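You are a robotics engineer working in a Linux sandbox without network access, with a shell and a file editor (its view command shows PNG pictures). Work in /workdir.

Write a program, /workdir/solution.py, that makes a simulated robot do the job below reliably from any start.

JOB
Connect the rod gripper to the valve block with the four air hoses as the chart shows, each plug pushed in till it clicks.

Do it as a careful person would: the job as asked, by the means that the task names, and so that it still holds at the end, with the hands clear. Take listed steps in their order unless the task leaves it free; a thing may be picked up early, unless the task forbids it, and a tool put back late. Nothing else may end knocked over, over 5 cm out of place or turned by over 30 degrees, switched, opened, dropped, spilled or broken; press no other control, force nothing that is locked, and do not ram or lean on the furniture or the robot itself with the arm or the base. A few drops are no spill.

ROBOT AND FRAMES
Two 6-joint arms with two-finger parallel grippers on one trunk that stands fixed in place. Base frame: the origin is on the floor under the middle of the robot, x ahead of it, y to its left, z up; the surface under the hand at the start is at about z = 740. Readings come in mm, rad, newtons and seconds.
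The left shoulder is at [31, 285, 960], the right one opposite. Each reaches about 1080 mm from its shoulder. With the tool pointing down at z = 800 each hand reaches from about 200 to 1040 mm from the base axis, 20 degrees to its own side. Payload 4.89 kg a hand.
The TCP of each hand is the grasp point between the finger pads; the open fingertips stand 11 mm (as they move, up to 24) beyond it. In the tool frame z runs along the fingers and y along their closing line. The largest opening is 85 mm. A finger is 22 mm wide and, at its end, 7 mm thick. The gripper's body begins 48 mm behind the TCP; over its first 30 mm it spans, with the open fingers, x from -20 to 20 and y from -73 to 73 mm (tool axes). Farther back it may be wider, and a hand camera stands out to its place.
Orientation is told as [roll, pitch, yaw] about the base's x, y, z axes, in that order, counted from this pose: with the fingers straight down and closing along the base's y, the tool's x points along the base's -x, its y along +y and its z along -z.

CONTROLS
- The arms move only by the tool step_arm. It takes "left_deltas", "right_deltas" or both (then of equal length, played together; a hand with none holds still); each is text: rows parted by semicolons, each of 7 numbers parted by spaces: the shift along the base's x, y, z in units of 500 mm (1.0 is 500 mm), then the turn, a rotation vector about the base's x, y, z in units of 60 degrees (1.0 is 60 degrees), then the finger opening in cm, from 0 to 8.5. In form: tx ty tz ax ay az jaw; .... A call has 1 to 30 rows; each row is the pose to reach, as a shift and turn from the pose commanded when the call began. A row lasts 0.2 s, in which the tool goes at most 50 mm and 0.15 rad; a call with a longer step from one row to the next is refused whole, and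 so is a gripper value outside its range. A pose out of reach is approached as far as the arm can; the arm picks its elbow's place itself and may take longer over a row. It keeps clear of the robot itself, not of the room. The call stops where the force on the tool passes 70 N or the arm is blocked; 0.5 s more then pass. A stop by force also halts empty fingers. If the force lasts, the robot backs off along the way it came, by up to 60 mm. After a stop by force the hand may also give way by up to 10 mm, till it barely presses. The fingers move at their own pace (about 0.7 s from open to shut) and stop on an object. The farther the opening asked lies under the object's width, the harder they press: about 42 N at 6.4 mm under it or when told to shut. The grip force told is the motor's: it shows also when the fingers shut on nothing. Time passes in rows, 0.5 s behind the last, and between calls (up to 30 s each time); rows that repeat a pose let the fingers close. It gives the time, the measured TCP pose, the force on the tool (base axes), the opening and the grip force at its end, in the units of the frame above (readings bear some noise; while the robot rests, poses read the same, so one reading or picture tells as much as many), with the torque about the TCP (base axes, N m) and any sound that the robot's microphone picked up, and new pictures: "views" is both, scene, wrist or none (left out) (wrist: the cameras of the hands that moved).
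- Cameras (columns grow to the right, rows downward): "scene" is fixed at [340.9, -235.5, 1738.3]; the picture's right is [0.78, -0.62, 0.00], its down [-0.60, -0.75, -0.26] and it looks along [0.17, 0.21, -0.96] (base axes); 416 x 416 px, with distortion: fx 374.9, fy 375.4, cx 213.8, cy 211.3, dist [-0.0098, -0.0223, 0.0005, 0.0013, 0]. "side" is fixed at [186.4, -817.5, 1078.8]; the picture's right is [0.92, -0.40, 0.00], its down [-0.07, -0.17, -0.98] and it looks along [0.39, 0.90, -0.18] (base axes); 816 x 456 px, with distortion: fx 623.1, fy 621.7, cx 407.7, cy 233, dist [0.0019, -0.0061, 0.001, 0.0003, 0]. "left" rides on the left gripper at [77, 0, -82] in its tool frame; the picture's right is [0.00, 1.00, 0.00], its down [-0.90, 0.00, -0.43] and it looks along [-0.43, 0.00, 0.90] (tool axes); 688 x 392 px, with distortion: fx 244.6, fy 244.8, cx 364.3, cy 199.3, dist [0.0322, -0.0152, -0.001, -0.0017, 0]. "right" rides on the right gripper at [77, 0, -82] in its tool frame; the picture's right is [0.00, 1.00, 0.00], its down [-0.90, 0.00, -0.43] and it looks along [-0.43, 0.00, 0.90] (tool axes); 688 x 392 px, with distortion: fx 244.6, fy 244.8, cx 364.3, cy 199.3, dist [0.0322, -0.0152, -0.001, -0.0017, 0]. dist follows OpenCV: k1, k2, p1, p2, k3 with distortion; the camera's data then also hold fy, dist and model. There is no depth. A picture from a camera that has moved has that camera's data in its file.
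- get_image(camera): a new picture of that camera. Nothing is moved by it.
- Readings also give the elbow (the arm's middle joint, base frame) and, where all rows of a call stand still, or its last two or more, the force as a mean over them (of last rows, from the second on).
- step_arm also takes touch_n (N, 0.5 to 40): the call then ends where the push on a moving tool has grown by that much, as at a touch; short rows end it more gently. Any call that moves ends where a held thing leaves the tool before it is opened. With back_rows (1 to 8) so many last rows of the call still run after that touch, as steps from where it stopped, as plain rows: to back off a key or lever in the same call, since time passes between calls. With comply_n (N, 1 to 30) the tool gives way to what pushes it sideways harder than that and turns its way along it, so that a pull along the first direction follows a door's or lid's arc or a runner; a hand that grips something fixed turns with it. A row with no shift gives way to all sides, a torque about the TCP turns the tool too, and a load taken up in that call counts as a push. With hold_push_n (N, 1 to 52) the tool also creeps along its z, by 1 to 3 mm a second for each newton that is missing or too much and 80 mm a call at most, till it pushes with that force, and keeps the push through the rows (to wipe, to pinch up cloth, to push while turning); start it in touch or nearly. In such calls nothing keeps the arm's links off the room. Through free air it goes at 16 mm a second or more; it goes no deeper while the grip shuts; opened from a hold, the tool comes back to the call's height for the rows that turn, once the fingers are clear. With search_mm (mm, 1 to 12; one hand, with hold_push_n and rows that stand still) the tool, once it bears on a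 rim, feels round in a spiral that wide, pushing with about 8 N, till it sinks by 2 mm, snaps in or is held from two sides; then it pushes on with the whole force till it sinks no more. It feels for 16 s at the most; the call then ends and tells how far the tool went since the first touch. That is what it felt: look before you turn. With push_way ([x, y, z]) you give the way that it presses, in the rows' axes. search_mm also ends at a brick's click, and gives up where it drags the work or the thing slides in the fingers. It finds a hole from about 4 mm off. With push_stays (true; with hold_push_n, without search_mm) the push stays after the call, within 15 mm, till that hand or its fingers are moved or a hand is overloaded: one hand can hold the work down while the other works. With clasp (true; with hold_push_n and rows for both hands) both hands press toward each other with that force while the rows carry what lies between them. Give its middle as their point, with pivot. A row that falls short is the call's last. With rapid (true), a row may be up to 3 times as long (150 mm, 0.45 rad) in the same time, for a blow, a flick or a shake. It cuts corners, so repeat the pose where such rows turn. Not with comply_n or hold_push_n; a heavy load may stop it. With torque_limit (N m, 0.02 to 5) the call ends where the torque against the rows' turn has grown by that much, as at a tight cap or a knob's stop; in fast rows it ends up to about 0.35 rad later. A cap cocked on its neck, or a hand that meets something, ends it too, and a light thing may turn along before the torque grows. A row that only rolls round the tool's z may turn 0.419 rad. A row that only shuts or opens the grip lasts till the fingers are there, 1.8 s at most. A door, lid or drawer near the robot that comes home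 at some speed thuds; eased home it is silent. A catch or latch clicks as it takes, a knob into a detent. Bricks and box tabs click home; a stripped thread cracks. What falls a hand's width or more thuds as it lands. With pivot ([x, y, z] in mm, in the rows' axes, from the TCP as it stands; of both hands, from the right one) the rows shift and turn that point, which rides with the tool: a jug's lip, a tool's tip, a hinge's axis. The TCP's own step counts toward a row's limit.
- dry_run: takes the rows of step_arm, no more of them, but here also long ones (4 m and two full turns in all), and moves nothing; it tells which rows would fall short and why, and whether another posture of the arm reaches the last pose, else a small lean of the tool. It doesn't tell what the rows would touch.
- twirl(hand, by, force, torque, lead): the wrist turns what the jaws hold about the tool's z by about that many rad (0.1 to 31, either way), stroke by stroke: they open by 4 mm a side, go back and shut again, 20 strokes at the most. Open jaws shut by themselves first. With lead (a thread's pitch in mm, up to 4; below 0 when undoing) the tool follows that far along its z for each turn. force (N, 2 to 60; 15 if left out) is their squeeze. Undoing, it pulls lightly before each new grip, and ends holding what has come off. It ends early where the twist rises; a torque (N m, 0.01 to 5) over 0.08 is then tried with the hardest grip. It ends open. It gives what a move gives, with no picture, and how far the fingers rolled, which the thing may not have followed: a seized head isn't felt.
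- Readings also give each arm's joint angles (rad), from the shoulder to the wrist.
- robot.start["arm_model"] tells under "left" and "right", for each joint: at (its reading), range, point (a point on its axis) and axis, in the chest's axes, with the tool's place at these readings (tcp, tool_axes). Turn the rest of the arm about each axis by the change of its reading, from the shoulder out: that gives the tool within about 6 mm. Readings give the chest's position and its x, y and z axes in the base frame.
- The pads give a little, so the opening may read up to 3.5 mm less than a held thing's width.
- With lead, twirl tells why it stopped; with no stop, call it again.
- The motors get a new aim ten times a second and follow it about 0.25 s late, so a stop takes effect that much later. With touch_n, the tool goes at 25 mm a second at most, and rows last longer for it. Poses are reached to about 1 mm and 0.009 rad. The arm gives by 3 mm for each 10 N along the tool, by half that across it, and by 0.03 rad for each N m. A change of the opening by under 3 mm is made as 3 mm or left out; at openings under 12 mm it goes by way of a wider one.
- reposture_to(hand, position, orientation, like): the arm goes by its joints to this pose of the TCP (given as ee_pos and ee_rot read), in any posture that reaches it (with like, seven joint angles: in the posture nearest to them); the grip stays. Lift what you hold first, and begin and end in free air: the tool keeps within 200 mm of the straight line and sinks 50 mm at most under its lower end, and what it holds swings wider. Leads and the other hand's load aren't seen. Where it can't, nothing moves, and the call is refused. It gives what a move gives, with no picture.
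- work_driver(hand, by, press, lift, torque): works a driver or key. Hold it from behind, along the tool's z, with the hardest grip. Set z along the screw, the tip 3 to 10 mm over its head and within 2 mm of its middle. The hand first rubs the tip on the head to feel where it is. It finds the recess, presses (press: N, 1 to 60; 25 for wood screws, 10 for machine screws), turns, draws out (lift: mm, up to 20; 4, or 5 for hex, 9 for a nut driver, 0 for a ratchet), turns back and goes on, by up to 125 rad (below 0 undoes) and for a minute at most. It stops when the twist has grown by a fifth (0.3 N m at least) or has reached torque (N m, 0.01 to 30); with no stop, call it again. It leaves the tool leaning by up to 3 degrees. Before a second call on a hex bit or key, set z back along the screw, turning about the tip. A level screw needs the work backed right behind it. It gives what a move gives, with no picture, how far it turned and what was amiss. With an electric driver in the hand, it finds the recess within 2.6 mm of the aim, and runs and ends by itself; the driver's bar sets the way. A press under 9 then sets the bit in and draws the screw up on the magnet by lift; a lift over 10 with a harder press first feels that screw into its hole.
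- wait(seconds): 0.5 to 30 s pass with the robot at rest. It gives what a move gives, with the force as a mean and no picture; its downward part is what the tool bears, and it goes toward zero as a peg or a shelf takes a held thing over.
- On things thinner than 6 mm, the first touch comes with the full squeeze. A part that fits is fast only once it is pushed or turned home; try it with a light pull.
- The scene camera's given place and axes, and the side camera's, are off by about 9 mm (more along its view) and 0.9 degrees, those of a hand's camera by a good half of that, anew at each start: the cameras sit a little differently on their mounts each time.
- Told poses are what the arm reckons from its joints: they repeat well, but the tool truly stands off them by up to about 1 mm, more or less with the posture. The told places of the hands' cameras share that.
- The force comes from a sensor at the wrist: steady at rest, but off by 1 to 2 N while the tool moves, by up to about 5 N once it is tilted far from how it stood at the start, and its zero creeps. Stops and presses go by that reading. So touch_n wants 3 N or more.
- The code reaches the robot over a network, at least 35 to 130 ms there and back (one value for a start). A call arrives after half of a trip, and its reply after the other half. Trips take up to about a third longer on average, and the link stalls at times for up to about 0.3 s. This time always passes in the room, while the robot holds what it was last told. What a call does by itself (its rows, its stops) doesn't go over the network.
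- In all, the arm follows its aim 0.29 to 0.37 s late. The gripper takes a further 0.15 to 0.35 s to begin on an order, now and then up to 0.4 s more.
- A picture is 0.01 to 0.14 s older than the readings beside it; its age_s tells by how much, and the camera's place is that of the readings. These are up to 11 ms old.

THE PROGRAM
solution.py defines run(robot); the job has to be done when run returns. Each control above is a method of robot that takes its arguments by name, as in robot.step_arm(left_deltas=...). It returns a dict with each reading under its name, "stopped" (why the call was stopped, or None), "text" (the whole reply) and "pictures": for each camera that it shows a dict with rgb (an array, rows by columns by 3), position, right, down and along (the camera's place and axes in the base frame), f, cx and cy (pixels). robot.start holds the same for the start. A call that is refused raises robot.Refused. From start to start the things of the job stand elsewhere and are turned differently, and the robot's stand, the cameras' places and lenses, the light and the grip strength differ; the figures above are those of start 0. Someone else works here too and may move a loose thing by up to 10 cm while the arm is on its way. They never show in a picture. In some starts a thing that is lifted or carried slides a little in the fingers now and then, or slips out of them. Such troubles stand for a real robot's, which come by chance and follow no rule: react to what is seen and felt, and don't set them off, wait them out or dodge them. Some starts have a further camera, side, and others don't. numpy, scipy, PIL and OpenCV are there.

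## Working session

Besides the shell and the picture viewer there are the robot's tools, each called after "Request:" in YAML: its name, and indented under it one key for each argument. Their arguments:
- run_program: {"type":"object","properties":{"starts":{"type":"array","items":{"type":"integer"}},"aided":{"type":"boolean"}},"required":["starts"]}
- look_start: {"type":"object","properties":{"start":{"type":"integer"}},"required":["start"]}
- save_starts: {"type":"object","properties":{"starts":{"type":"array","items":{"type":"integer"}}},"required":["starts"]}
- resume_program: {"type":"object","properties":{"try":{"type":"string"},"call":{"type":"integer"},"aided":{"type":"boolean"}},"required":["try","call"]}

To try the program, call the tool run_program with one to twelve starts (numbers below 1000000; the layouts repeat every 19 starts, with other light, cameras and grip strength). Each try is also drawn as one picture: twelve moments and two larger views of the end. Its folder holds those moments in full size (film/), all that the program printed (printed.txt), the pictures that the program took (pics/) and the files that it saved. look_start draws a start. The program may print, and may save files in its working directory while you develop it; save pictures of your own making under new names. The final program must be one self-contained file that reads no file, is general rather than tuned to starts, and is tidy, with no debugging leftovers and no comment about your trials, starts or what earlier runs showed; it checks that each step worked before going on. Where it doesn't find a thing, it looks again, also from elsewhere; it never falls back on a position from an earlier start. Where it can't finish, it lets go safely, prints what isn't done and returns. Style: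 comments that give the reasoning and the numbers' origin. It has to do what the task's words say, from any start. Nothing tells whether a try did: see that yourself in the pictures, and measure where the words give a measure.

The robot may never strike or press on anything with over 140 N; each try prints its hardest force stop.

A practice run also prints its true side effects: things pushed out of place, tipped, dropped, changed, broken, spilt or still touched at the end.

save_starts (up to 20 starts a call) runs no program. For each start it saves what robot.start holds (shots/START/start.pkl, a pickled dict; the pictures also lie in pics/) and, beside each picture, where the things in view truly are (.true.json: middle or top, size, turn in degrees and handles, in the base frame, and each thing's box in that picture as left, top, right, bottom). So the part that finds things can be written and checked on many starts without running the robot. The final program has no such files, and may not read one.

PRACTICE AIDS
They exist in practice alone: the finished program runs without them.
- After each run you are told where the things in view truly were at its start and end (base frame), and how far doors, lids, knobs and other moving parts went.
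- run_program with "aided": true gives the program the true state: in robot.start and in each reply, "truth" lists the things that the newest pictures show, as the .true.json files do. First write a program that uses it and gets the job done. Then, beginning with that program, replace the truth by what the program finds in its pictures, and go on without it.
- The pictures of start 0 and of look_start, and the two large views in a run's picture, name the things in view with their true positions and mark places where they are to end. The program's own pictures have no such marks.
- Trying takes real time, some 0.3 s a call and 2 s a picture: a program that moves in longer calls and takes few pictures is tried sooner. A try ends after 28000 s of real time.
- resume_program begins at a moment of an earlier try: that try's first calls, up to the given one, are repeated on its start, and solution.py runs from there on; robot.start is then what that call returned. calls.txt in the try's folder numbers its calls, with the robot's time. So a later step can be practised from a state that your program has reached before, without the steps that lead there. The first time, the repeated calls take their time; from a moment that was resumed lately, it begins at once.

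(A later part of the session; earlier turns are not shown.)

```bash
cd /workdir && wc -l src/*.py && cat src/base.py
```

```text
  268 src/base.py
   90 src/calib.py
   75 src/chart.py
   61 src/dev.py
   47 src/exp1.py
   64 src/exp2.py
   16 src/exp3.py
   48 src/held.py
  241 src/hoses.py
   40 src/shapes.py
  667 src/work.py
 1617 total
import functools
import itertools

import cv2
import numpy as np
from scipy import ndimage, optimize
from scipy.spatial.transform import Rotation

# ---------------------------------------------------------------- sizes (mm)
TABLE = 740.0           # from the job sheet; every pick feels for the real height
PORT_HEIGHT = 45.0      # port axes over the table, measured in the hand cameras
PORT_PITCH = 38.0       # between neighbouring ports of a block
REACH = 795.0           # upper arm and forearm are 817 together; a straight elbow has no force
UP = np.array([0.0, 0.0, 1.0])
FINGERS_DOWN = np.diag([-1.0, 1.0, -1.0])


class Trouble(Exception):
    """A step failed in a way that ends the work."""


def heading(yaw):
    """Level unit vector; angles are in degrees throughout."""
    return np.array([np.cos(np.radians(yaw)), np.sin(np.radians(yaw)), 0.0])


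def tool_axes(yaw, tilt, roll=0.0):
    """Fingers down, tilted `tilt` toward `yaw`, and rolled about that heading."""
    turn = Rotation.from_euler("yxz", [-tilt, roll, yaw], degrees=True)
    return turn.as_matrix() @ FINGERS_DOWN


# -------------------------------------------------------------------- pictures
class View:
    """A hand camera's picture, with the pose that the tool had. The camera's
    pose follows from the tool's, so that what is seen is true to the fingers."""

    def __init__(self, picture, tool, camera):
        # The grey room (the brighter half) and the dark fingers (the darkest tenth)
        # show the camera's colour cast; they are mapped to 1 and 0.2 in every channel.
        raw = picture["rgb"].astype(np.float32)
        light = raw.sum(2)
        grey = np.median(raw[light >= np.median(light)], axis=0)
        dark = np.median(raw[light <= np.percentile(light, 10)], axis=0)
        self.rgb = np.maximum(0.2 + 0.8 * (raw - dark) / np.maximum(grey - dark, 1), 0.02)
        self.focal = np.array([picture["f"], picture.get("fy", picture["f"])])
        self.centre = np.array([picture["cx"], picture["cy"]])
        self.dist = np.array(picture.get("dist", np.zeros(5)), float)
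        self.tool = tool
        self.mount(camera)

    def mount(self, camera):
        """`camera` is its (place, axes) in the tool's frame."""
        self.at, self.axes = self.from_tool(camera[0]), self.tool[1] @ camera[1]

    def from_tool(self, points):
        return self.tool[0] + np.asarray(points) @ self.tool[1].T

    def project(self, points):
        q = (np.asarray(points) - self.at) @ self.axes
        depth = np.maximum(q[..., 2], 1e-3)
        x, y = np.clip(q[..., 0] / depth, -9, 9), np.clip(q[..., 1] / depth, -9, 9)
        k1, k2, p1, p2, k3 = self.dist
        # The lens polynomial only holds within the picture (r^2 < 3.2).
        r2 = np.minimum(x * x + y * y, 3.2)
        gain = 1 + r2 * (k1 + r2 * (k2 + r2 * k3))
        bent = np.stack([x * gain + 2 * p1 * x * y + p2 * (r2 + 2 * x * x),
                         y * gain + 2 * p2 * x * y + p1 * (r2 + 2 * y * y)], -1)
        return bent * self.focal + self.centre

    def rays(self, pixels):
        matrix = np.array([[self.focal[0], 0, self.centre[0]],
                           [0, self.focal[1], self.centre[1]], [0, 0, 1]])
        flat = cv2.undistortPoints(np.reshape(pixels, (-1, 1, 2)).astype(float), matrix, self.dist)[:, 0]
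        return np.column_stack([flat, np.ones(len(flat))]) @ self.axes.T

    def sample(self, image, points, outside=np.nan):
        """Values of `image` (laid out like the picture) at points in space."""
        return pick(image, self.project(points), outside)


def pick(image, pixels, outside=np.nan):
    """Bilinear samples of a float32 image at (column, row) places."""
    flat = pixels.reshape(-1, 2).astype(np.float32)
    wide = np.pad(flat, ((0, -len(flat) % 1024), (0, 0))).reshape(-1, 1024, 2)
    got = cv2.remap(image, wide, None, cv2.INTER_LINEAR, borderValue=(outside,) * 4)
    return got.reshape((-1,) + image.shape[2:])[:len(flat)].reshape(pixels.shape[:-1] + image.shape[2:])


# ------------------------------------------------------------------------ arms
class Hand:
    def __init__(self, name, side, start):
        self.name, self.side = name, side
        self.read(start)
        self.aim = (self.at, self.axes)
        self.jaw = min(85.0, self.gap)
        self.holding = False
        self.tip = None         # of the held plug, in the tool's frame
        self.shoulder = start["chest position"] + np.dot(start["arm_model"][name]["point"][0], start["chest axes"])
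        told = start["pictures"][name]
        self.camera = (self.axes.T @ (told["position"] - self.at),
                       self.axes.T @ np.column_stack([told[k] for k in ("right", "down", "along")]))

    def read(self, reply):
        self.at = np.array(reply[self.name + "_ee_pos"], float)
        self.axes = Rotation.from_euler("xyz", reply[self.name + "_ee_rot"]).as_matrix() @ FINGERS_DOWN
        self.gap = reply[self.name + "_finger_gap"]
        self.force = np.array(reply.get(self.name + "_mean force", reply[self.name + "_ft_force"]), float)

    def from_tool(self, points):
        return self.at + np.asarray(points) @ self.axes.T

    def overreach(self, at, axes):
        """How far such a pose lies outside the arm's room; under 0 within it."""
        # By the arm's model the wrist lies 242 behind the TCP, 133 beside the arm's plane and 100 beyond the forearm.
        x, y, z = (at - 242 * axes[:, 2] - self.shoulder).T
        stretch = np.hypot(np.sqrt(np.maximum(x * x + y * y - 133 ** 2, 0)) - 100, z)
        # The other limits are from dry runs: the arm's own shoulder, the trunk, and the other arm.
        x, y, z = (at - self.shoulder).T
        return np.max([stretch - REACH, np.where(z < -100, 310, 250) - np.hypot(x, y), 145 + 55 * abs(axes[1, 0]) - x,
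                       (at - self.shoulder) @ heading(-self.side * (66 + 90))], axis=0)

    def reaches(self, at, axes):
        # The wrist rolls 175 degrees either way from the arm's plane, which lies up to 15 outside the bearing.
        x, y, _ = at - self.shoulder
        roll = np.degrees(np.arctan2(-axes[1, 0], -axes[0, 0]) - np.arctan2(y, x))
        return self.overreach(at, axes) < 0 and abs(roll - 12 * self.side) < 160

    def rows(self, at, axes, count, rest):
        shift = (at - self.aim[0]) / 500
        turn = Rotation.from_matrix(axes @ self.aim[1].T).as_rotvec(degrees=True) / 60
        parts = [k / count for k in range(1, count + 1)] + [1.0] * rest
        return ";".join(" ".join("%.5f" % v for v in (*shift * p, *turn * p, self.jaw / 10)) for p in parts)


class Arms:
    """Straight moves to absolute poses. Rows count from the commanded pose,
    which is tracked here so that small following errors don't add up."""

    def __init__(self, robot):
        self.robot = robot
        self.left, self.right = Hand("left", 1, robot.start), Hand("right", -1, robot.start)
        self.hands = (self.left, self.right)
        self.heard = ""

    def move(self, goals, step=45.0, rest=0, **options):
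        """Take each hand in `goals` to its (place, axes); returns why it stopped, or None."""
        goals = {h: (np.array(at, float), h.aim[1] if axes is None else axes) for h, (at, axes) in goals.items()}
        count = 1
        for hand, (at, axes) in goals.items():
            turn = Rotation.from_matrix(axes @ hand.aim[1].T).magnitude()
            count = max(count, int(np.linalg.norm(at - hand.aim[0]) / step) + 1, int(turn / 0.14) + 1)
        count = min(count, 30 - rest)
        reply = self.robot.step_arm(**{h.name + "_deltas": h.rows(*goal, count, rest)
                                       for h, goal in goals.items()}, **options)
        self.heard += reply.get("heard") or ""
        for hand in self.hands:
            hand.read(reply)
            hand.holding = hand.holding and hand.gap > 3
        stopped = reply["stopped"]
        for hand, (at, axes) in goals.items():
            # After a stop, or at the end of its reach, the arm counts on from where it is.
            # Under load it gives by 0.3 mm for each newton, which is no falling short.
            short = (np.linalg.norm(hand.at - at) > 8 + 0.4 * np.linalg.norm(hand.force)
                     or Rotation.from_matrix(axes @ hand.axes.T).magnitude() > 0.1)
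            hand.aim = (hand.at, hand.axes) if reply["stopped"] or short else (at, axes)
            stopped = stopped or ("fell short" if short else None)
        if "left the tool" in (stopped or ""):
            # The way is still free; who needs the thing finds the hand empty.
            return self.move(goals, step=step, rest=rest, **options)
        return stopped

    def other(self, hand):
        return self.right if hand is self.left else self.left

    def look(self, hand):
        reply = self.robot.get_image(camera=hand.name)
        self.heard += reply.get("heard") or ""
        return View(reply["pictures"][hand.name], (hand.at, hand.axes), hand.camera)


# ---------------------------------------------------------------------- blocks
class Block:
    """A row of four ports. `centre` lies on the face, `yaw` points into it;
    ports count from the robot's left."""

    def __init__(self, centre, yaw):
        self.centre, self.yaw = np.array(centre, float), float(yaw)

    def point(self, inward, left, up):
        inward, left, up = (np.asarray(v, float)[..., None] for v in (inward, left, up))
        return self.centre + inward * heading(self.yaw) + left * heading(self.yaw + 90) + up * UP

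    def local(self, points):
        return (points - self.centre) @ np.column_stack([heading(self.yaw), heading(self.yaw + 90), UP])

    def port(self, index):
        return self.point(0, (1.5 - index) * PORT_PITCH, 0)


def port_likeness(view, image, places):
    """How much each place looks like a port that faces the robot: a dark hole
    (radius 4) in a grey field, within a closed brass ring (radius 9)."""
    turn = np.radians(np.arange(0, 360, 45))
    circle = np.column_stack([0 * turn, np.cos(turn), np.sin(turn)])
    hole, ring, field = (view.sample(image, places[..., None, :] + r * circle) for r in (1.5, 9.0, 13.5))
    light = field[..., 0].mean(-1) + 0.02
    brass = ((ring[..., 0] - ring[..., 2]) - (field[..., 0] - field[..., 2])) / light[..., None]
    dark = np.minimum(ring[..., 0], field[..., 0]).min(-1) / light - hole[..., 0].mean(-1) / light
    return np.nan_to_num(np.sqrt(np.maximum(np.sort(brass, -1)[..., 1], 0) * np.maximum(dark, 0)))


def find_blocks(view):
    """Rows of four ports in a view, as (score, block), the best two."""
    cell = 1.5
    xs, ys = np.arange(450, 950, cell), np.arange(-500, 600, cell)
    image = cv2.GaussianBlur(view.rgb, (0, 0), 0.5)
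    grid = np.stack(np.broadcast_arrays(xs[:, None], ys, TABLE + PORT_HEIGHT), -1)
    # Only places with some brass nearby are worth the full test.
    warm = cv2.dilate(image[..., 0] - image[..., 2], np.ones((21, 21)))
    worth = view.sample(warm, grid, 0) > 0.08
    like = np.zeros(worth.shape, np.float32)
    like[worth] = port_likeness(view, image, grid[worth])
    like = cv2.dilate(like, np.ones((3, 3)))
    yaws = np.arange(-30, 30.1, 1.5)
    scores = []
    for yaw in yaws:
        four = np.array([ndimage.shift(like, np.round((k - 1.5) * PORT_PITCH / cell * heading(yaw + 90)[:2]), order=0)
                         for k in range(4)])
        scores.append(cv2.blur(four.min(0) + four.mean(0), (3, 3)) / 2)
    scores = np.array(scores)
    found = []
    for _ in range(2):
        k, i, j = np.unravel_index(scores.argmax(), scores.shape)
        found.append((float(scores[k, i, j]), Block(grid[i, j], yaws[k])))
        scores[:, np.linalg.norm(grid - grid[i, j], axis=-1) < 4 * PORT_PITCH] = 0
    return found


def port_pixel(view, block, index, reach):
    """Where the picture shows a port's hole, within `reach` mm of where it is expected; or None."""
    cell = 0.25
    def square(half):
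        return np.meshgrid(*[np.arange(-half, half + cell / 2, cell)] * 2)
    left, up = square(12 + reach)
    middle = (1.5 - index) * PORT_PITCH
    patch = view.sample(view.rgb, block.point(0, middle + left, up))
    if np.isnan(patch).any():
        return None
    # In red light brass is as bright as the face, which leaves only the flat hole;
    # the raised ring would shift with the angle of view.
    radius = np.hypot(*square(12))
    hole = cv2.GaussianBlur((radius > 4).astype(np.float32), (0, 0), 0.5 / cell)
    ring = cv2.GaussianBlur((abs(radius - 9) < 1.55).astype(np.float32), (0, 0), 0.5 / cell)
    inner = slice(int(5 / cell), -int(5 / cell))
    holes = cv2.matchTemplate(patch[inner, inner, 0].copy(), hole[inner, inner].copy(), cv2.TM_CCOEFF_NORMED)
    rings = cv2.matchTemplate(patch[..., 0] - patch[..., 2], ring, cv2.TM_CCOEFF_NORMED)
    i, j = np.unravel_index(np.where(rings > 0.45, holes, 0).argmax(), holes.shape)
    if holes[i, j] < 0.8 or rings[i, j] <= 0.45 or not (0 < i < len(holes) - 1 and 0 < j < len(holes) - 1):
        return None
    up, left = (np.array([i + peak(holes[i - 1:i + 2, j]), j + peak(holes[i, j - 1:j + 2])]) * cell - reach)
    return view.project(block.point(0, middle + left, up))


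def peak(three):
    """Offset of the top of the parabola through three neighbouring values."""
    a, b, c = three
    return float(np.clip(0.5 * (a - c) / min(a - 2 * b + c, -1e-9), -1, 1))
```

```bash
cd /workdir && cat src/work.py | head -480
```

```text
# --------------------------------------------------------------------- the job
HIGH = TABLE + 190      # TCP height that clears the blocks' tops (152) with the fingertips
CARRY = TABLE + 92      # TCP height that takes the fingertips over seated plugs (52)
SEATED = 12.5           # the tip's depth in a port when it is home
STIFFNESS = 2.9         # N for each mm that the arm is held back


def camera_over(hand, point, yaw, tilt):
    """The hand's pose at travelling height with its camera right above `point`."""
    axes = tool_axes(yaw, tilt)
    return np.array([*(point - axes @ hand.camera[0])[:2], HIGH]), axes


def toward(start, goal):
    """The level unit vector from one place to another."""
    way = (goal - start) * [1, 1, 0]
    return way / np.linalg.norm(way)


def buried(plug, within=200):
    """How far behind an examined plug other hoses lie on its own; None if they don't.
    From 200 on the hose turns into its loop, which slides out when the plugs are taken."""
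    return max((length for _, length in plug.covers if length < within), default=None)


class Job:
    def __init__(self, robot):
        self.arms = Arms(robot)
        self.blocks = {}        # hand: the block on its side
        self.labels = []        # the marks over each block's ports
        self.middle = None      # a Block midway between the two
        self.ports = {}         # colour: {hand: port index}
        self.seated = set()     # (colour, hand)
        self.missed = []        # places where the fingers came down in vain
        self.laid = {colour: [] for colour in COLOURS}      # where plugs were pulled to
        self.bother = dict.fromkeys(COLOURS, 0)             # grows with each go at a hose

    # ------------------------------------------------------------- getting about
    def go(self, hand, at, axes=None, **options):
        return self.arms.move({hand: (at, axes)}, **options)

    def rise(self, hand, height):
        if hand.aim[0][2] < height - 5:
            self.go(hand, [*hand.aim[0][:2], height], step=12 if hand.holding else 45)

    def carry(self, goals):
        """Move hands that hold plugs; whether they got there. A carried hose may hook a seated one, whose
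        plugs come out at 12 N, while free carrying takes 3 N at most: so go by feel, and slacken such a pull."""
        if not self.seated:
            return not self.arms.move(goals, step=18)
        begun = {hand: hand.aim[0] for hand in goals}
        if not self.arms.move(goals, step=10, touch_n=6):
            return True
        self.note("hooked")
        self.arms.move({hand: (hand.at + (at - hand.at) * 40 / max(np.linalg.norm(at - hand.at), 40), None)
                        for hand, at in begun.items()}, step=10)
        return False

    def draw_back(self, hand):
        """Take a held plug to where it passes in front of the blocks and the seated plugs; whether it got there."""
        self.rise(hand, CARRY)
        excess = self.middle.local(hand.aim[0])[0] + 70
        return excess < 10 or self.carry({hand: (hand.aim[0] - excess * heading(self.middle.yaw), None)})

    def give_way(self, hand, at, axes, spare=0):
        """Take `hand` to its own side, so that the other hand can take this pose; whether it is out of the way.
        A nearly shut hand is 110 wide; its camera stands out by 105 and is 70 wide. 20 more keep them apart."""
        gap = max(55, hand.side * (axes @ [105, 0, -100])[1] + 35) + (75 if hand.holding else 170)
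        upright = tool_axes(self.middle.yaw, GRIP_TILT)
        if hand.side * (hand.aim[0][1] - at[1]) > gap + 105 * abs(hand.aim[1][1, 0]):
            return True
        if not hand.holding:
            self.rise(hand, HIGH)
        elif not self.draw_back(hand):
            return False
        place = hand.aim[0].copy()
        place[0] = min(place[0], self.middle.centre[0] - 60)
        place[1] = hand.side * max(hand.side * place[1], hand.side * at[1] + gap + 5 + spare)
        return self.carry({hand: (place, upright)}) if hand.holding else not self.go(hand, place, upright)

    def travel(self, hand, at, axes, spare=0):
        """Take an empty hand to a pose in free air, over everything on the way; whether it got there."""
        if not self.give_way(self.arms.other(hand), at, axes, spare):
            return False
        self.rise(hand, HIGH)
        if at[2] < HIGH and self.go(hand, [*at[:2], HIGH], axes):
            return False
        return not self.go(hand, at, axes, rest=2)

    def obstacles(self):
        """The blocks, the plugs seated in them, and the chart."""
        boxes = [solid for block in self.blocks.values() for solid in block_solids(block)]
        boxes.append(self.middle.point(*CHART_BOX.T))
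        for colour, hand in self.seated:
            boxes.append(self.port(colour, hand).point(*box([-31, 0], [-7, 7], [-7, 7]).T))
        return boxes

    def port(self, colour, hand):
        """The frame of that hose's port on that hand's side."""
        block = self.blocks[hand]
        return Block(block.port(self.ports[colour][hand]), block.yaw)

    def can_take(self, hand, at, axes, gap):
        return not touches(self.obstacles(), at, axes, gap) and hand.reaches(at, axes)

    # ------------------------------------------------------------------ looking
    def find_the_blocks(self):
        arms = self.arms
        first = {hand: View(arms.robot.start["pictures"][hand.name], (hand.at, hand.axes), hand.camera)
                 for hand in arms.hands}
        # Places about the middle of the arms' reach from which the whole table shows.
        for x, shift in ((400, 0), (430, 110), (430, -110), (330, 50), (520, -50)):
            arms.move({hand: ([x, shift + hand.side * 200, 1010], tool_axes(0, 30)) for hand in arms.hands}, rest=2)
            views = {hand: arms.look(hand) for hand in arms.hands}
            found = []
            for hand, view in views.items():
                hand.camera = roughly_mounted(hand.camera, [first[hand], view], hand.gap)
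                view.mount(hand.camera)
                found += find_blocks(view)
            found = [block for score, block in sorted(found, key=lambda entry: -entry[0]) if score > 0.09]
            found = found[:1] + [b for b in found if np.linalg.norm(b.centre - found[0].centre) > 150][:1]
            if len(found) == 2 and self.measure(sorted(found, key=lambda b: -b.centre[1]), views):
                return
        raise Trouble("the two blocks were not found")

    def measure(self, blocks, survey):
        """Each hand measures the block on its side, and its own camera with it."""
        arms = self.arms
        views = {hand: [survey[hand]] for hand in arms.hands}
        for inward, out, up, yaw, tilt in ((-110, 20, 120, 0, 35), (-60, 50, 70, -15, 35),
                                           (-75, 10, 60, 0, 20), (-130, 10, 75, 0, 30)):
            arms.move({hand: (block.point(inward, hand.side * out, up), tool_axes(block.yaw + hand.side * yaw, tilt))
                       for hand, block in zip(arms.hands, blocks)}, rest=2)
            for hand in arms.hands:
                views[hand].append(arms.look(hand))
        fits = [calibrate(hand.camera, views[hand], block, hand.gap) for hand, block in zip(arms.hands, blocks)]
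        if None in fits:
            return False
        for hand, (camera, block) in zip(arms.hands, fits):
            hand.camera, self.blocks[hand] = camera, block
        left, right = self.blocks.values()
        self.middle = Block((left.centre + right.centre) / 2, (left.yaw + right.yaw) / 2)
        self.labels = [port_labels(views[hand][1:], self.blocks[hand]) for hand in arms.hands]
        return all(labels is not None for labels in self.labels)

    def read_chart(self):
        """Look at the chart from below the fingers, till two views read alike."""
        arms = self.arms
        readings = []
        for inward, left, up, tilt in ((-10, 0, 345, 44), (-40, 80, 330, 50), (-40, -80, 330, 50), (10, 0, 310, 55)):
            arms.move({hand: (self.middle.point(inward, left + hand.side * 125, up), tool_axes(self.middle.yaw, tilt))
                       for hand in arms.hands}, rest=2)
            for hand in arms.hands:
                marks = chart_marks(arms.look(hand), self.middle)
                reading = None if marks is None else match_marks(marks, self.labels)
                if reading and reading in readings:
                    self.ports = {colour: dict(zip(arms.hands, ports)) for colour, ports in reading.items()}
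                    return
                readings.append(reading)
        raise Trouble("the chart could not be read")

    def ground(self, hand, centre, half):
        """A map from a new picture, with everything of known shape marked as hiding the table."""
        other = self.arms.other(hand)
        solids = gripper_solids(hand.at, hand.axes, hand.gap)[:4] + gripper_solids(other.at, other.axes, other.gap)
        solids += [h.from_tool(box([-35, 20], [-9, 9], [8, 35])) for h in self.arms.hands if h.holding]
        return Map(self.arms.look(hand), self.middle.point(*TABLE_TOP.T), solids + self.obstacles(), centre, half)

    def overview(self, inward=-80, left=0, spread=160):
        """The loose plugs by colour, examined as both hands see them from high up."""
        arms = self.arms
        for hand in arms.hands:
            self.rise(hand, HIGH)
            hand.jaw = 85
        arms.move({hand: (self.middle.point(inward, left + hand.side * spread, 195), tool_axes(self.middle.yaw, -20))
                   for hand in arms.hands}, rest=2)
        found = {colour: [] for colour in self.ports if self.loose(colour)}
        for hand in arms.hands:
            ground = self.ground(hand, hand.at, 420)
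            for colour in found:
                for plug in ground.plugs[colour]:
                    # Of two sightings the one from more nearly above is the truer.
                    plug.score -= 2e-4 * np.linalg.norm((plug.centre - ground.eye)[:2])
                    found[colour].append(examine(ground, colour, plug))
        return {colour: distinct(plugs)[:self.loose(colour)] for colour, plugs in found.items()}

    def all_clear(self, colour, plugs):
        return len(plugs) == self.loose(colour) and plugs[-1].score > CLEAR_FIT - 0.04

    def search(self, colour, seen):
        """The loose plugs of a hose, looked for from further places till they show clearly."""
        for place in ((-10, 0, 300), (-170, 0, 130), (-60, -130, 130), (-60, 130, 130)):
            if self.all_clear(colour, seen):
                break
            seen = distinct(seen + self.overview(*place)[colour])[:self.loose(colour)]
        return seen

    def map_over(self, hand, spot, wide):
        """The map from above a spot on a hose, by this hand if it can get there; or None.
        A `wide` one is from farther back, between open fingers."""
        # Leaning back shows the most of the hose, and leaning forward reaches farthest.
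        for looking, tilt, back in ((hand, -12, 35 + 70 * wide), (hand, 8, 70 + 70 * wide),
                                    (self.arms.other(hand), -12, 35 + 70 * wide), (hand, -12, -30)):
            at, axes = camera_over(looking, spot.point(-back), np.clip(spot.yaw, -50, 50), tilt)
            if not looking.holding and looking.reaches(at, axes):
                looking.jaw = 85 if wide else 24
                arrived = self.travel(looking, at, axes, spare=55 if wide else 30)
                return self.ground(looking, spot.point(-back), 230) if arrived else None
        return None

    def look_down(self, hand, colour, guess, wide=False):
        """The map from above a plug, where heights can't mislead, and the plug examined in it; or None."""
        for _ in range(3):
            ground = self.map_over(hand, guess, wide)
            if ground is None:
                return None
            def off(plug):
                return np.linalg.norm(plug.centre - guess.centre)
            # Nearness to the expected place tells the plug from its twin. There even a poor fit
            # will do, as of a plug under another hose; a bare table fits to 0.
            there = fit_plug(ground, colour, ground.unknown(colour), guess, [(3, 12), (1.2, 4)])
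            plug = max(ground.plugs[colour] + [there], key=lambda p: p.score - 0.004 * min(off(p), 60))
            if (off(plug) < 8 and plug.score > 0.3) or (off(plug) < 80 and plug.score > CLEAR_FIT):
                return ground, examine(ground, colour, plug)
            if plug.score < 0.55:
                return None
            guess = plug
        return None

    def check_ports(self):
        """Look down on the ports. A plug that has clicked counts only while it stands home;
        one that sticks in its port without being home is put in anew."""
        arms = self.arms
        arms.heard = ""
        for hand in arms.hands:
            self.rise(hand, HIGH)
            hand.jaw = 24
        arms.move({hand: camera_over(hand, block.point(-20, 0, 0), block.yaw, -12)
                   for hand, block in self.blocks.items()}, rest=2)
        stuck = []
        for hand, block in self.blocks.items():
            ground = Map(arms.look(hand), self.middle.point(*TABLE_TOP.T), [], block.centre, 110, block.centre[2])
            for colour in COLOURS:
                home = Plug(self.port(colour, hand).point(SEATED - PLUG_HALF, 0, 0), block.yaw)
                plug = fit_plug(ground, colour, ground.unknown(colour), home, [(9, 6), (3, 6), (1, 3)])
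                inward, left, _ = block.local(plug.centre) - block.local(home.centre)
                self.note("port", colour, hand.name, (colour, hand) in self.seated, plug.score, inward, left)
                if plug.score < 0.4 or inward < -3.5:
                    self.seated.discard((colour, hand))
                if (colour, hand) not in self.seated and plug.score > 0.6 and abs(left) < 3:
                    stuck.append((colour, hand, SEATED + inward))
        for colour, hand, depth in stuck:
            if self.unplug(hand, colour, depth):
                self.plug_in(hand, colour)

    # ----------------------------------------------------------------- handling
    def shut(self, hand, at, axes, width):
        """Shut the fingers, and open them again unless they hold something that wide (the pads give by 2)."""
        opening, hand.jaw = hand.jaw, 0
        self.go(hand, at, axes, rest=3)
        hand.holding = width - 2.5 < hand.gap < width + 1.5
        if not hand.holding:
            hand.jaw = opening
            self.go(hand, hand.aim[0], rest=3)
        return hand.holding

    def pinch(self, hand, at, axes, width):
        """Feel for the table and shut the fingers just over it; whether they hold something that wide."""
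        self.go(hand, [*at[:2], min(hand.aim[0][2], at[2] + 13)], axes, rest=1)
        self.go(hand, at - 4 * UP, axes, step=1.5, touch_n=4)
        felt = hand.at[2]
        # A fingertip on another hose stops 6 mm early.
        if felt < at[2] + 2.5 and self.shut(hand, [*at[:2], felt + 0.7], axes, width):
            return True
        self.note("missed", felt - at[2], hand.gap)
        self.rise(hand, CARRY)
        return False

    def was_missed(self, at):
        return any(np.linalg.norm(at - place) < 5 for place in self.missed[-6:])

    def takeable(self, hand, plug):
        play, left, opening = plug.slots
        at, axes = grip_pose(sleeve_of(plug, left))
        return play > 0.4 and not self.was_missed(at) and self.can_take(hand, at, axes, opening)

    def take(self, hand, spot):
        """Grip the sleeve that lies under the open fingers, and lift it; whether they got it."""
        if not self.pinch(hand, *grip_pose(spot), 2 * PLUG_RADIUS):
            return False
        hand.tip = held_points()[0]
        self.note("held", hand, hand.gap)
        self.rise(hand, CARRY)
        return True

    def grasp(self, hand, colour, plug):
        """Take an examined plug, after a last look from close by; whether the fingers got it."""
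        _, left, hand.jaw = plug.slots
        at, axes = grip_pose(sleeve_of(plug, left))
        if not self.travel(hand, at + 38 * UP, axes):
            return False
        ground = self.ground(hand, plug.centre, 70)
        near = fit_plug(ground, colour, ground.unknown(colour), plug, [(9, 12), (3, 4), (0.8, 2)])
        # A plug that lies raised seems to be farther off in this flatter view.
        def slant(place):
            return (plug.centre - place)[:2] / (place[2] - LYING)
        parallax, offset = slant(ground.eye) - slant(plug.eye), (near.centre - plug.centre)[:2]
        raised = offset @ parallax / (parallax @ parallax)
        self.note("hover", colour, plug, near, raised, np.linalg.norm(offset - raised * parallax))
        if near.score < 0.6 or raised < -4 or np.linalg.norm(offset - raised * parallax) > 3:
            return False
        raised = raised if raised > 2.5 else 0.0
        near.centre[:2] -= raised * slant(ground.eye)
        return self.take(hand, sleeve_of(near, left))

    def best_shift(self, ground, taken, plug, effort):
        """The shift that takes a plug to open table in front of the blocks, at the least `effort`."""
        shifts = box(np.arange(-180, 41, 5), np.arange(-140, 141, 5), [0])
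        room = ground.value(clearance(taken), plug.point(np.arange(-25, 16, 5))[:, None] + shifts).min(0)
        # A hose's loop may hang over the table's edge, as long as the heavy plugs stay well away from it.
        inward, left, _ = self.middle.local(plug.centre + shifts).T
        astray = np.maximum(inward + 75, 0) + 3 * np.maximum(-245 - inward, 0) + np.maximum(abs(left) - 280, 0)
        return shifts[(8 * np.maximum(30 - room, 0) + 3 * astray + effort(shifts)).argmin()]

    def best_hold(self, hand, colour, ground, plug):
        """Where to pinch the hose behind a plug: behind what lies on it, and else as near to it as the fingers
        have room. Returns (the point's index, the hand that reaches it, that hand's pose and opening) or None."""
        hose, holds, cover = plug.hose, [], buried(plug)
        for k in range(2, len(hose) - 2):
            # A hose can be pinched from either direction.
            spot = Plug(hose[k, :3], (hose[k - 2:k + 3, 3].mean() + 90) % 180 - 90)
            play, left, opening = finger_slots(ground, spot, 3)
            at, axes = grip_pose(Plug(spot.point(0, left), spot.yaw))
            along = np.linspace(-9, 9, 7)[:, None]
            alone = (ground.value(ground.masks[colour], spot.point(along, [0])).min()
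                     - ground.value(ground.any, spot.point(along, [-6, 6])).mean())
            cost = (k + 12 * max(2 - play, 0) + 60 * max(0.9 - alone, 0) + 50 * self.was_missed(at)
                    + 40 * (cover is not None and k * STRIDE < cover + 15))
            holds += [(cost + 10 * (h is not hand), k, h, at, axes, opening) for h in self.arms.hands if not h.holding]
        return next((hold[1:] for hold in sorted(holds, key=lambda hold: hold[0]) if self.can_take(*hold[2:])), None)

    def plan_pull(self, hand, colour, ground, plug, k, puller, at, axes):
        """Where to take the hose's point `k`, pinched in that pose, so that `hand` can then grasp the plug."""
        length, cover = k * STRIDE, buried(plug, k * STRIDE)
        # The hose itself goes along, so it isn't in its own way.
        rest = ground.taken.copy()
        line = np.vstack([plug.point([PLUG_HALF, -12]), plug.hose[:k + 8, :3]])
        line = np.round(ground.pixels(line)).astype(np.int32)
        cv2.polylines(rest, [line[:2]], False, 0, 17)
        cv2.polylines(rest, [line[1:]], False, 0, 10)
        chord = toward(at, plug.centre)
        grip, grip_axes = grip_pose(sleeve_of(plug))
        def effort(shifts):
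            # A plug follows a pull along its hose from any distance, but sideways only on a short end.
            along, across = shifts @ chord, abs(shifts @ np.cross(UP, chord))
            cost = 0.5 * abs(along) + 2 * np.maximum(along, 0) + across * (0.2 + length / 70)
            # A place that was tried before is no remedy.
            for place in self.laid[colour][-4:]:
                cost += 3 * np.maximum(70 - np.linalg.norm(plug.centre + shifts - place, axis=1), 0) * (cover is None)
            # A hose that is bent by less than 50 mm springs back, and a buried plug has to come out in full.
            excesses = [60 - np.linalg.norm(shifts, axis=1) if cover is None else cover + 2 * PLUG_HALF + 15 + along,
                        hand.overreach(grip + shifts, grip_axes) + 30, 5 * (puller.overreach(at + shifts, axes) + 5)]
            # A seated end is a tether; its hose begins 30 before the port.
            excesses += [3 * (np.linalg.norm(at + shifts - self.port(colour, h).point(-30, 0, 0), axis=1)
                              - (HOSE_LENGTH - length - 30)) for h in self.arms.hands if (colour, h) in self.seated]
            return cost + 4 * np.maximum(excesses, 0).sum(0)
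        return self.best_shift(ground, rest, plug, effort)

    def pull_free(self, hand, colour, ground, plug):
        """Take the hose behind a plug that is buried or can't be grasped, and lay it where there is room.
        Returns where the plug is then to be expected; None if nothing could be done."""
        hold = self.best_hold(hand, colour, ground, plug)
        if hold is None:
            return None
        k, puller, at, axes, puller.jaw = hold
        shift = self.plan_pull(hand, colour, ground, plug, k, puller, at, axes)
        self.note("pull", colour, puller.name, plug, k, puller.jaw, shift, buried(plug))
        if not (self.give_way(self.arms.other(puller), at + shift, axes) and self.travel(puller, at + 30 * UP, axes)):
            return None
        if not self.pinch(puller, at, axes, 6):
            self.missed.append(at)
            return plug
        # From under other hoses it is drawn out low. Else the plug is lifted over its neighbours, and set
        # down on the move, so that it comes to lie ahead of the fingers.
        lift = 18 if buried(plug, k * STRIDE) is not None else min(k * STRIDE + 50, 130)
        ahead = 0.6 * (lift - 18) * toward(at, plug.centre)
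        for place in (at + lift * UP, at + shift + ahead + lift * UP, at + shift + 3 * UP):
            if self.go(puller, place, step=5, touch_n=6):
                break
        if puller.at[2] > at[2] + 25:
            self.go(puller, at + 18 * UP, step=8, touch_n=6)
        self.let_go(puller)
        self.laid[colour].append(plug.centre + (puller.at - at) * [1, 1, 0])
        return Plug(self.laid[colour][-1], plug.yaw)

    def let_go(self, hand, back=0):
        hand.jaw, hand.holding = hand.gap + 11, False
        self.go(hand, hand.at, rest=3)
        self.go(hand, hand.at + 45 * UP - back * heading(self.middle.yaw), step=15)

    def fetch(self, hand, colour, guess):
        """Try to get the plug expected at `guess` into the hand."""
        pulls = 0
        for _ in range(6):
            seen = self.look_down(hand, colour, guess)
            if seen is None:
                return False
            guess = seen[1]
            self.note("plug", colour, hand.name, guess, *guess.slots, buried(guess))
            if self.takeable(hand, guess):
                if not self.grasp(hand, colour, guess):
                    self.missed.append(grip_pose(sleeve_of(guess, guess.slots[1]))[0])
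                elif hand.holding:
                    return True
                continue
            pulls += 1
            seen = pulls < 3 and self.look_down(hand, colour, guess, wide=True)
            guess = seen and self.pull_free(hand, colour, *seen)
            if not guess:
                return False
        return False

    def lay_down(self, hand, colour):
        """Put the held plug on open table, still in the fingers."""
        self.draw_back(hand)
        at, axes = hand.aim[0], tool_axes(self.middle.yaw, GRIP_TILT)
        self.go(hand, at + 20 * UP, tool_axes(self.middle.yaw, -15), step=15, rest=2)
        ground = self.ground(hand, at, 200)
        # The held hose fills much of this view, and goes along.
        others = ground.taken * (cv2.dilate(ground.masks[colour], np.ones((5, 5))) < 0.5)
        plug = Plug([*(at + GRIP_BACK * heading(self.middle.yaw))[:2], LYING], self.middle.yaw)
        def effort(shifts):
            return (0.6 * np.linalg.norm(shifts, axis=1) + 0.4 * abs(shifts[:, 1])
                    + 20 * np.maximum(hand.overreach(grip_pose(sleeve_of(plug))[0] + shifts, axes) + 5, 0))
        shift = self.best_shift(ground, others.astype(np.uint8), plug, effort)
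        self.go(hand, at, axes, step=15)
        if self.give_way(self.arms.other(hand), at + shift, axes):
            self.carry({hand: (at + shift, axes)})
        self.set_down(hand)

    def regrip(self, hand, colour):
        """Let the held plug lie straight on the table, and grip it anew before it can roll away."""
        self.lay_down(hand, colour)
        if hand.holding:
            sleeve = hand.from_tool(hand.tip) - (PLUG_HALF + GRIP_BACK) * heading(self.middle.yaw)
            hand.jaw, hand.holding = 22, False
            self.note("regrip")
            self.go(hand, hand.at + 2 * UP, rest=3)
            self.take(hand, Plug(sleeve, self.middle.yaw))

    def set_down(self, hand):
        # By feel, since a hose that is pressed onto the table keeps the kink.
        self.go(hand, [*hand.aim[0][:2], TABLE + TIP_DROP + 1], step=3, touch_n=4)

    # --------------------------------------------------------------- plugging in
    def port_pose(self, hand, colour, offset, lean=0.0):
        """The hand's pose with the held plug's tip at `offset` (inward, left, up) from its port."""
        port = self.port(colour, hand)
        axes = tool_axes(port.yaw, GRIP_TILT + lean)
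        return port.point(*offset) - axes @ hand.tip, axes

    def gauge(self, hand, colour):
        """Hold the plug just before its port and see how it lies in the pads, where it may have slid.
        Returns its pitch; None if it can't be put in like that."""
        port, up = self.port(colour, hand), 0.0
        for _ in range(3):
            self.go(hand, *self.port_pose(hand, colour, (-5, 0, up)), step=6, rest=2)
            view = self.arms.look(hand)
            edges = held_edges(view, port)
            # The nipple has to end within the hole, whose own rim is at -4.
            if edges is None or edges[0] < -2.6:
                up += -4.5 if edges is None else 4.5
                continue
            ahead, _, pitch = lie = held_lie(view, port, edges)
            hand.tip = held_points(*lie)[0]
            self.note("gauge", colour, hand, up, np.array(edges), lie)
            # A plug goes in up to a pitch of 5, and the hand can lean back by 4.5 before it meets the valves.
            return pitch if -8 < pitch < 9.5 and abs(ahead) < 4.5 else None
```

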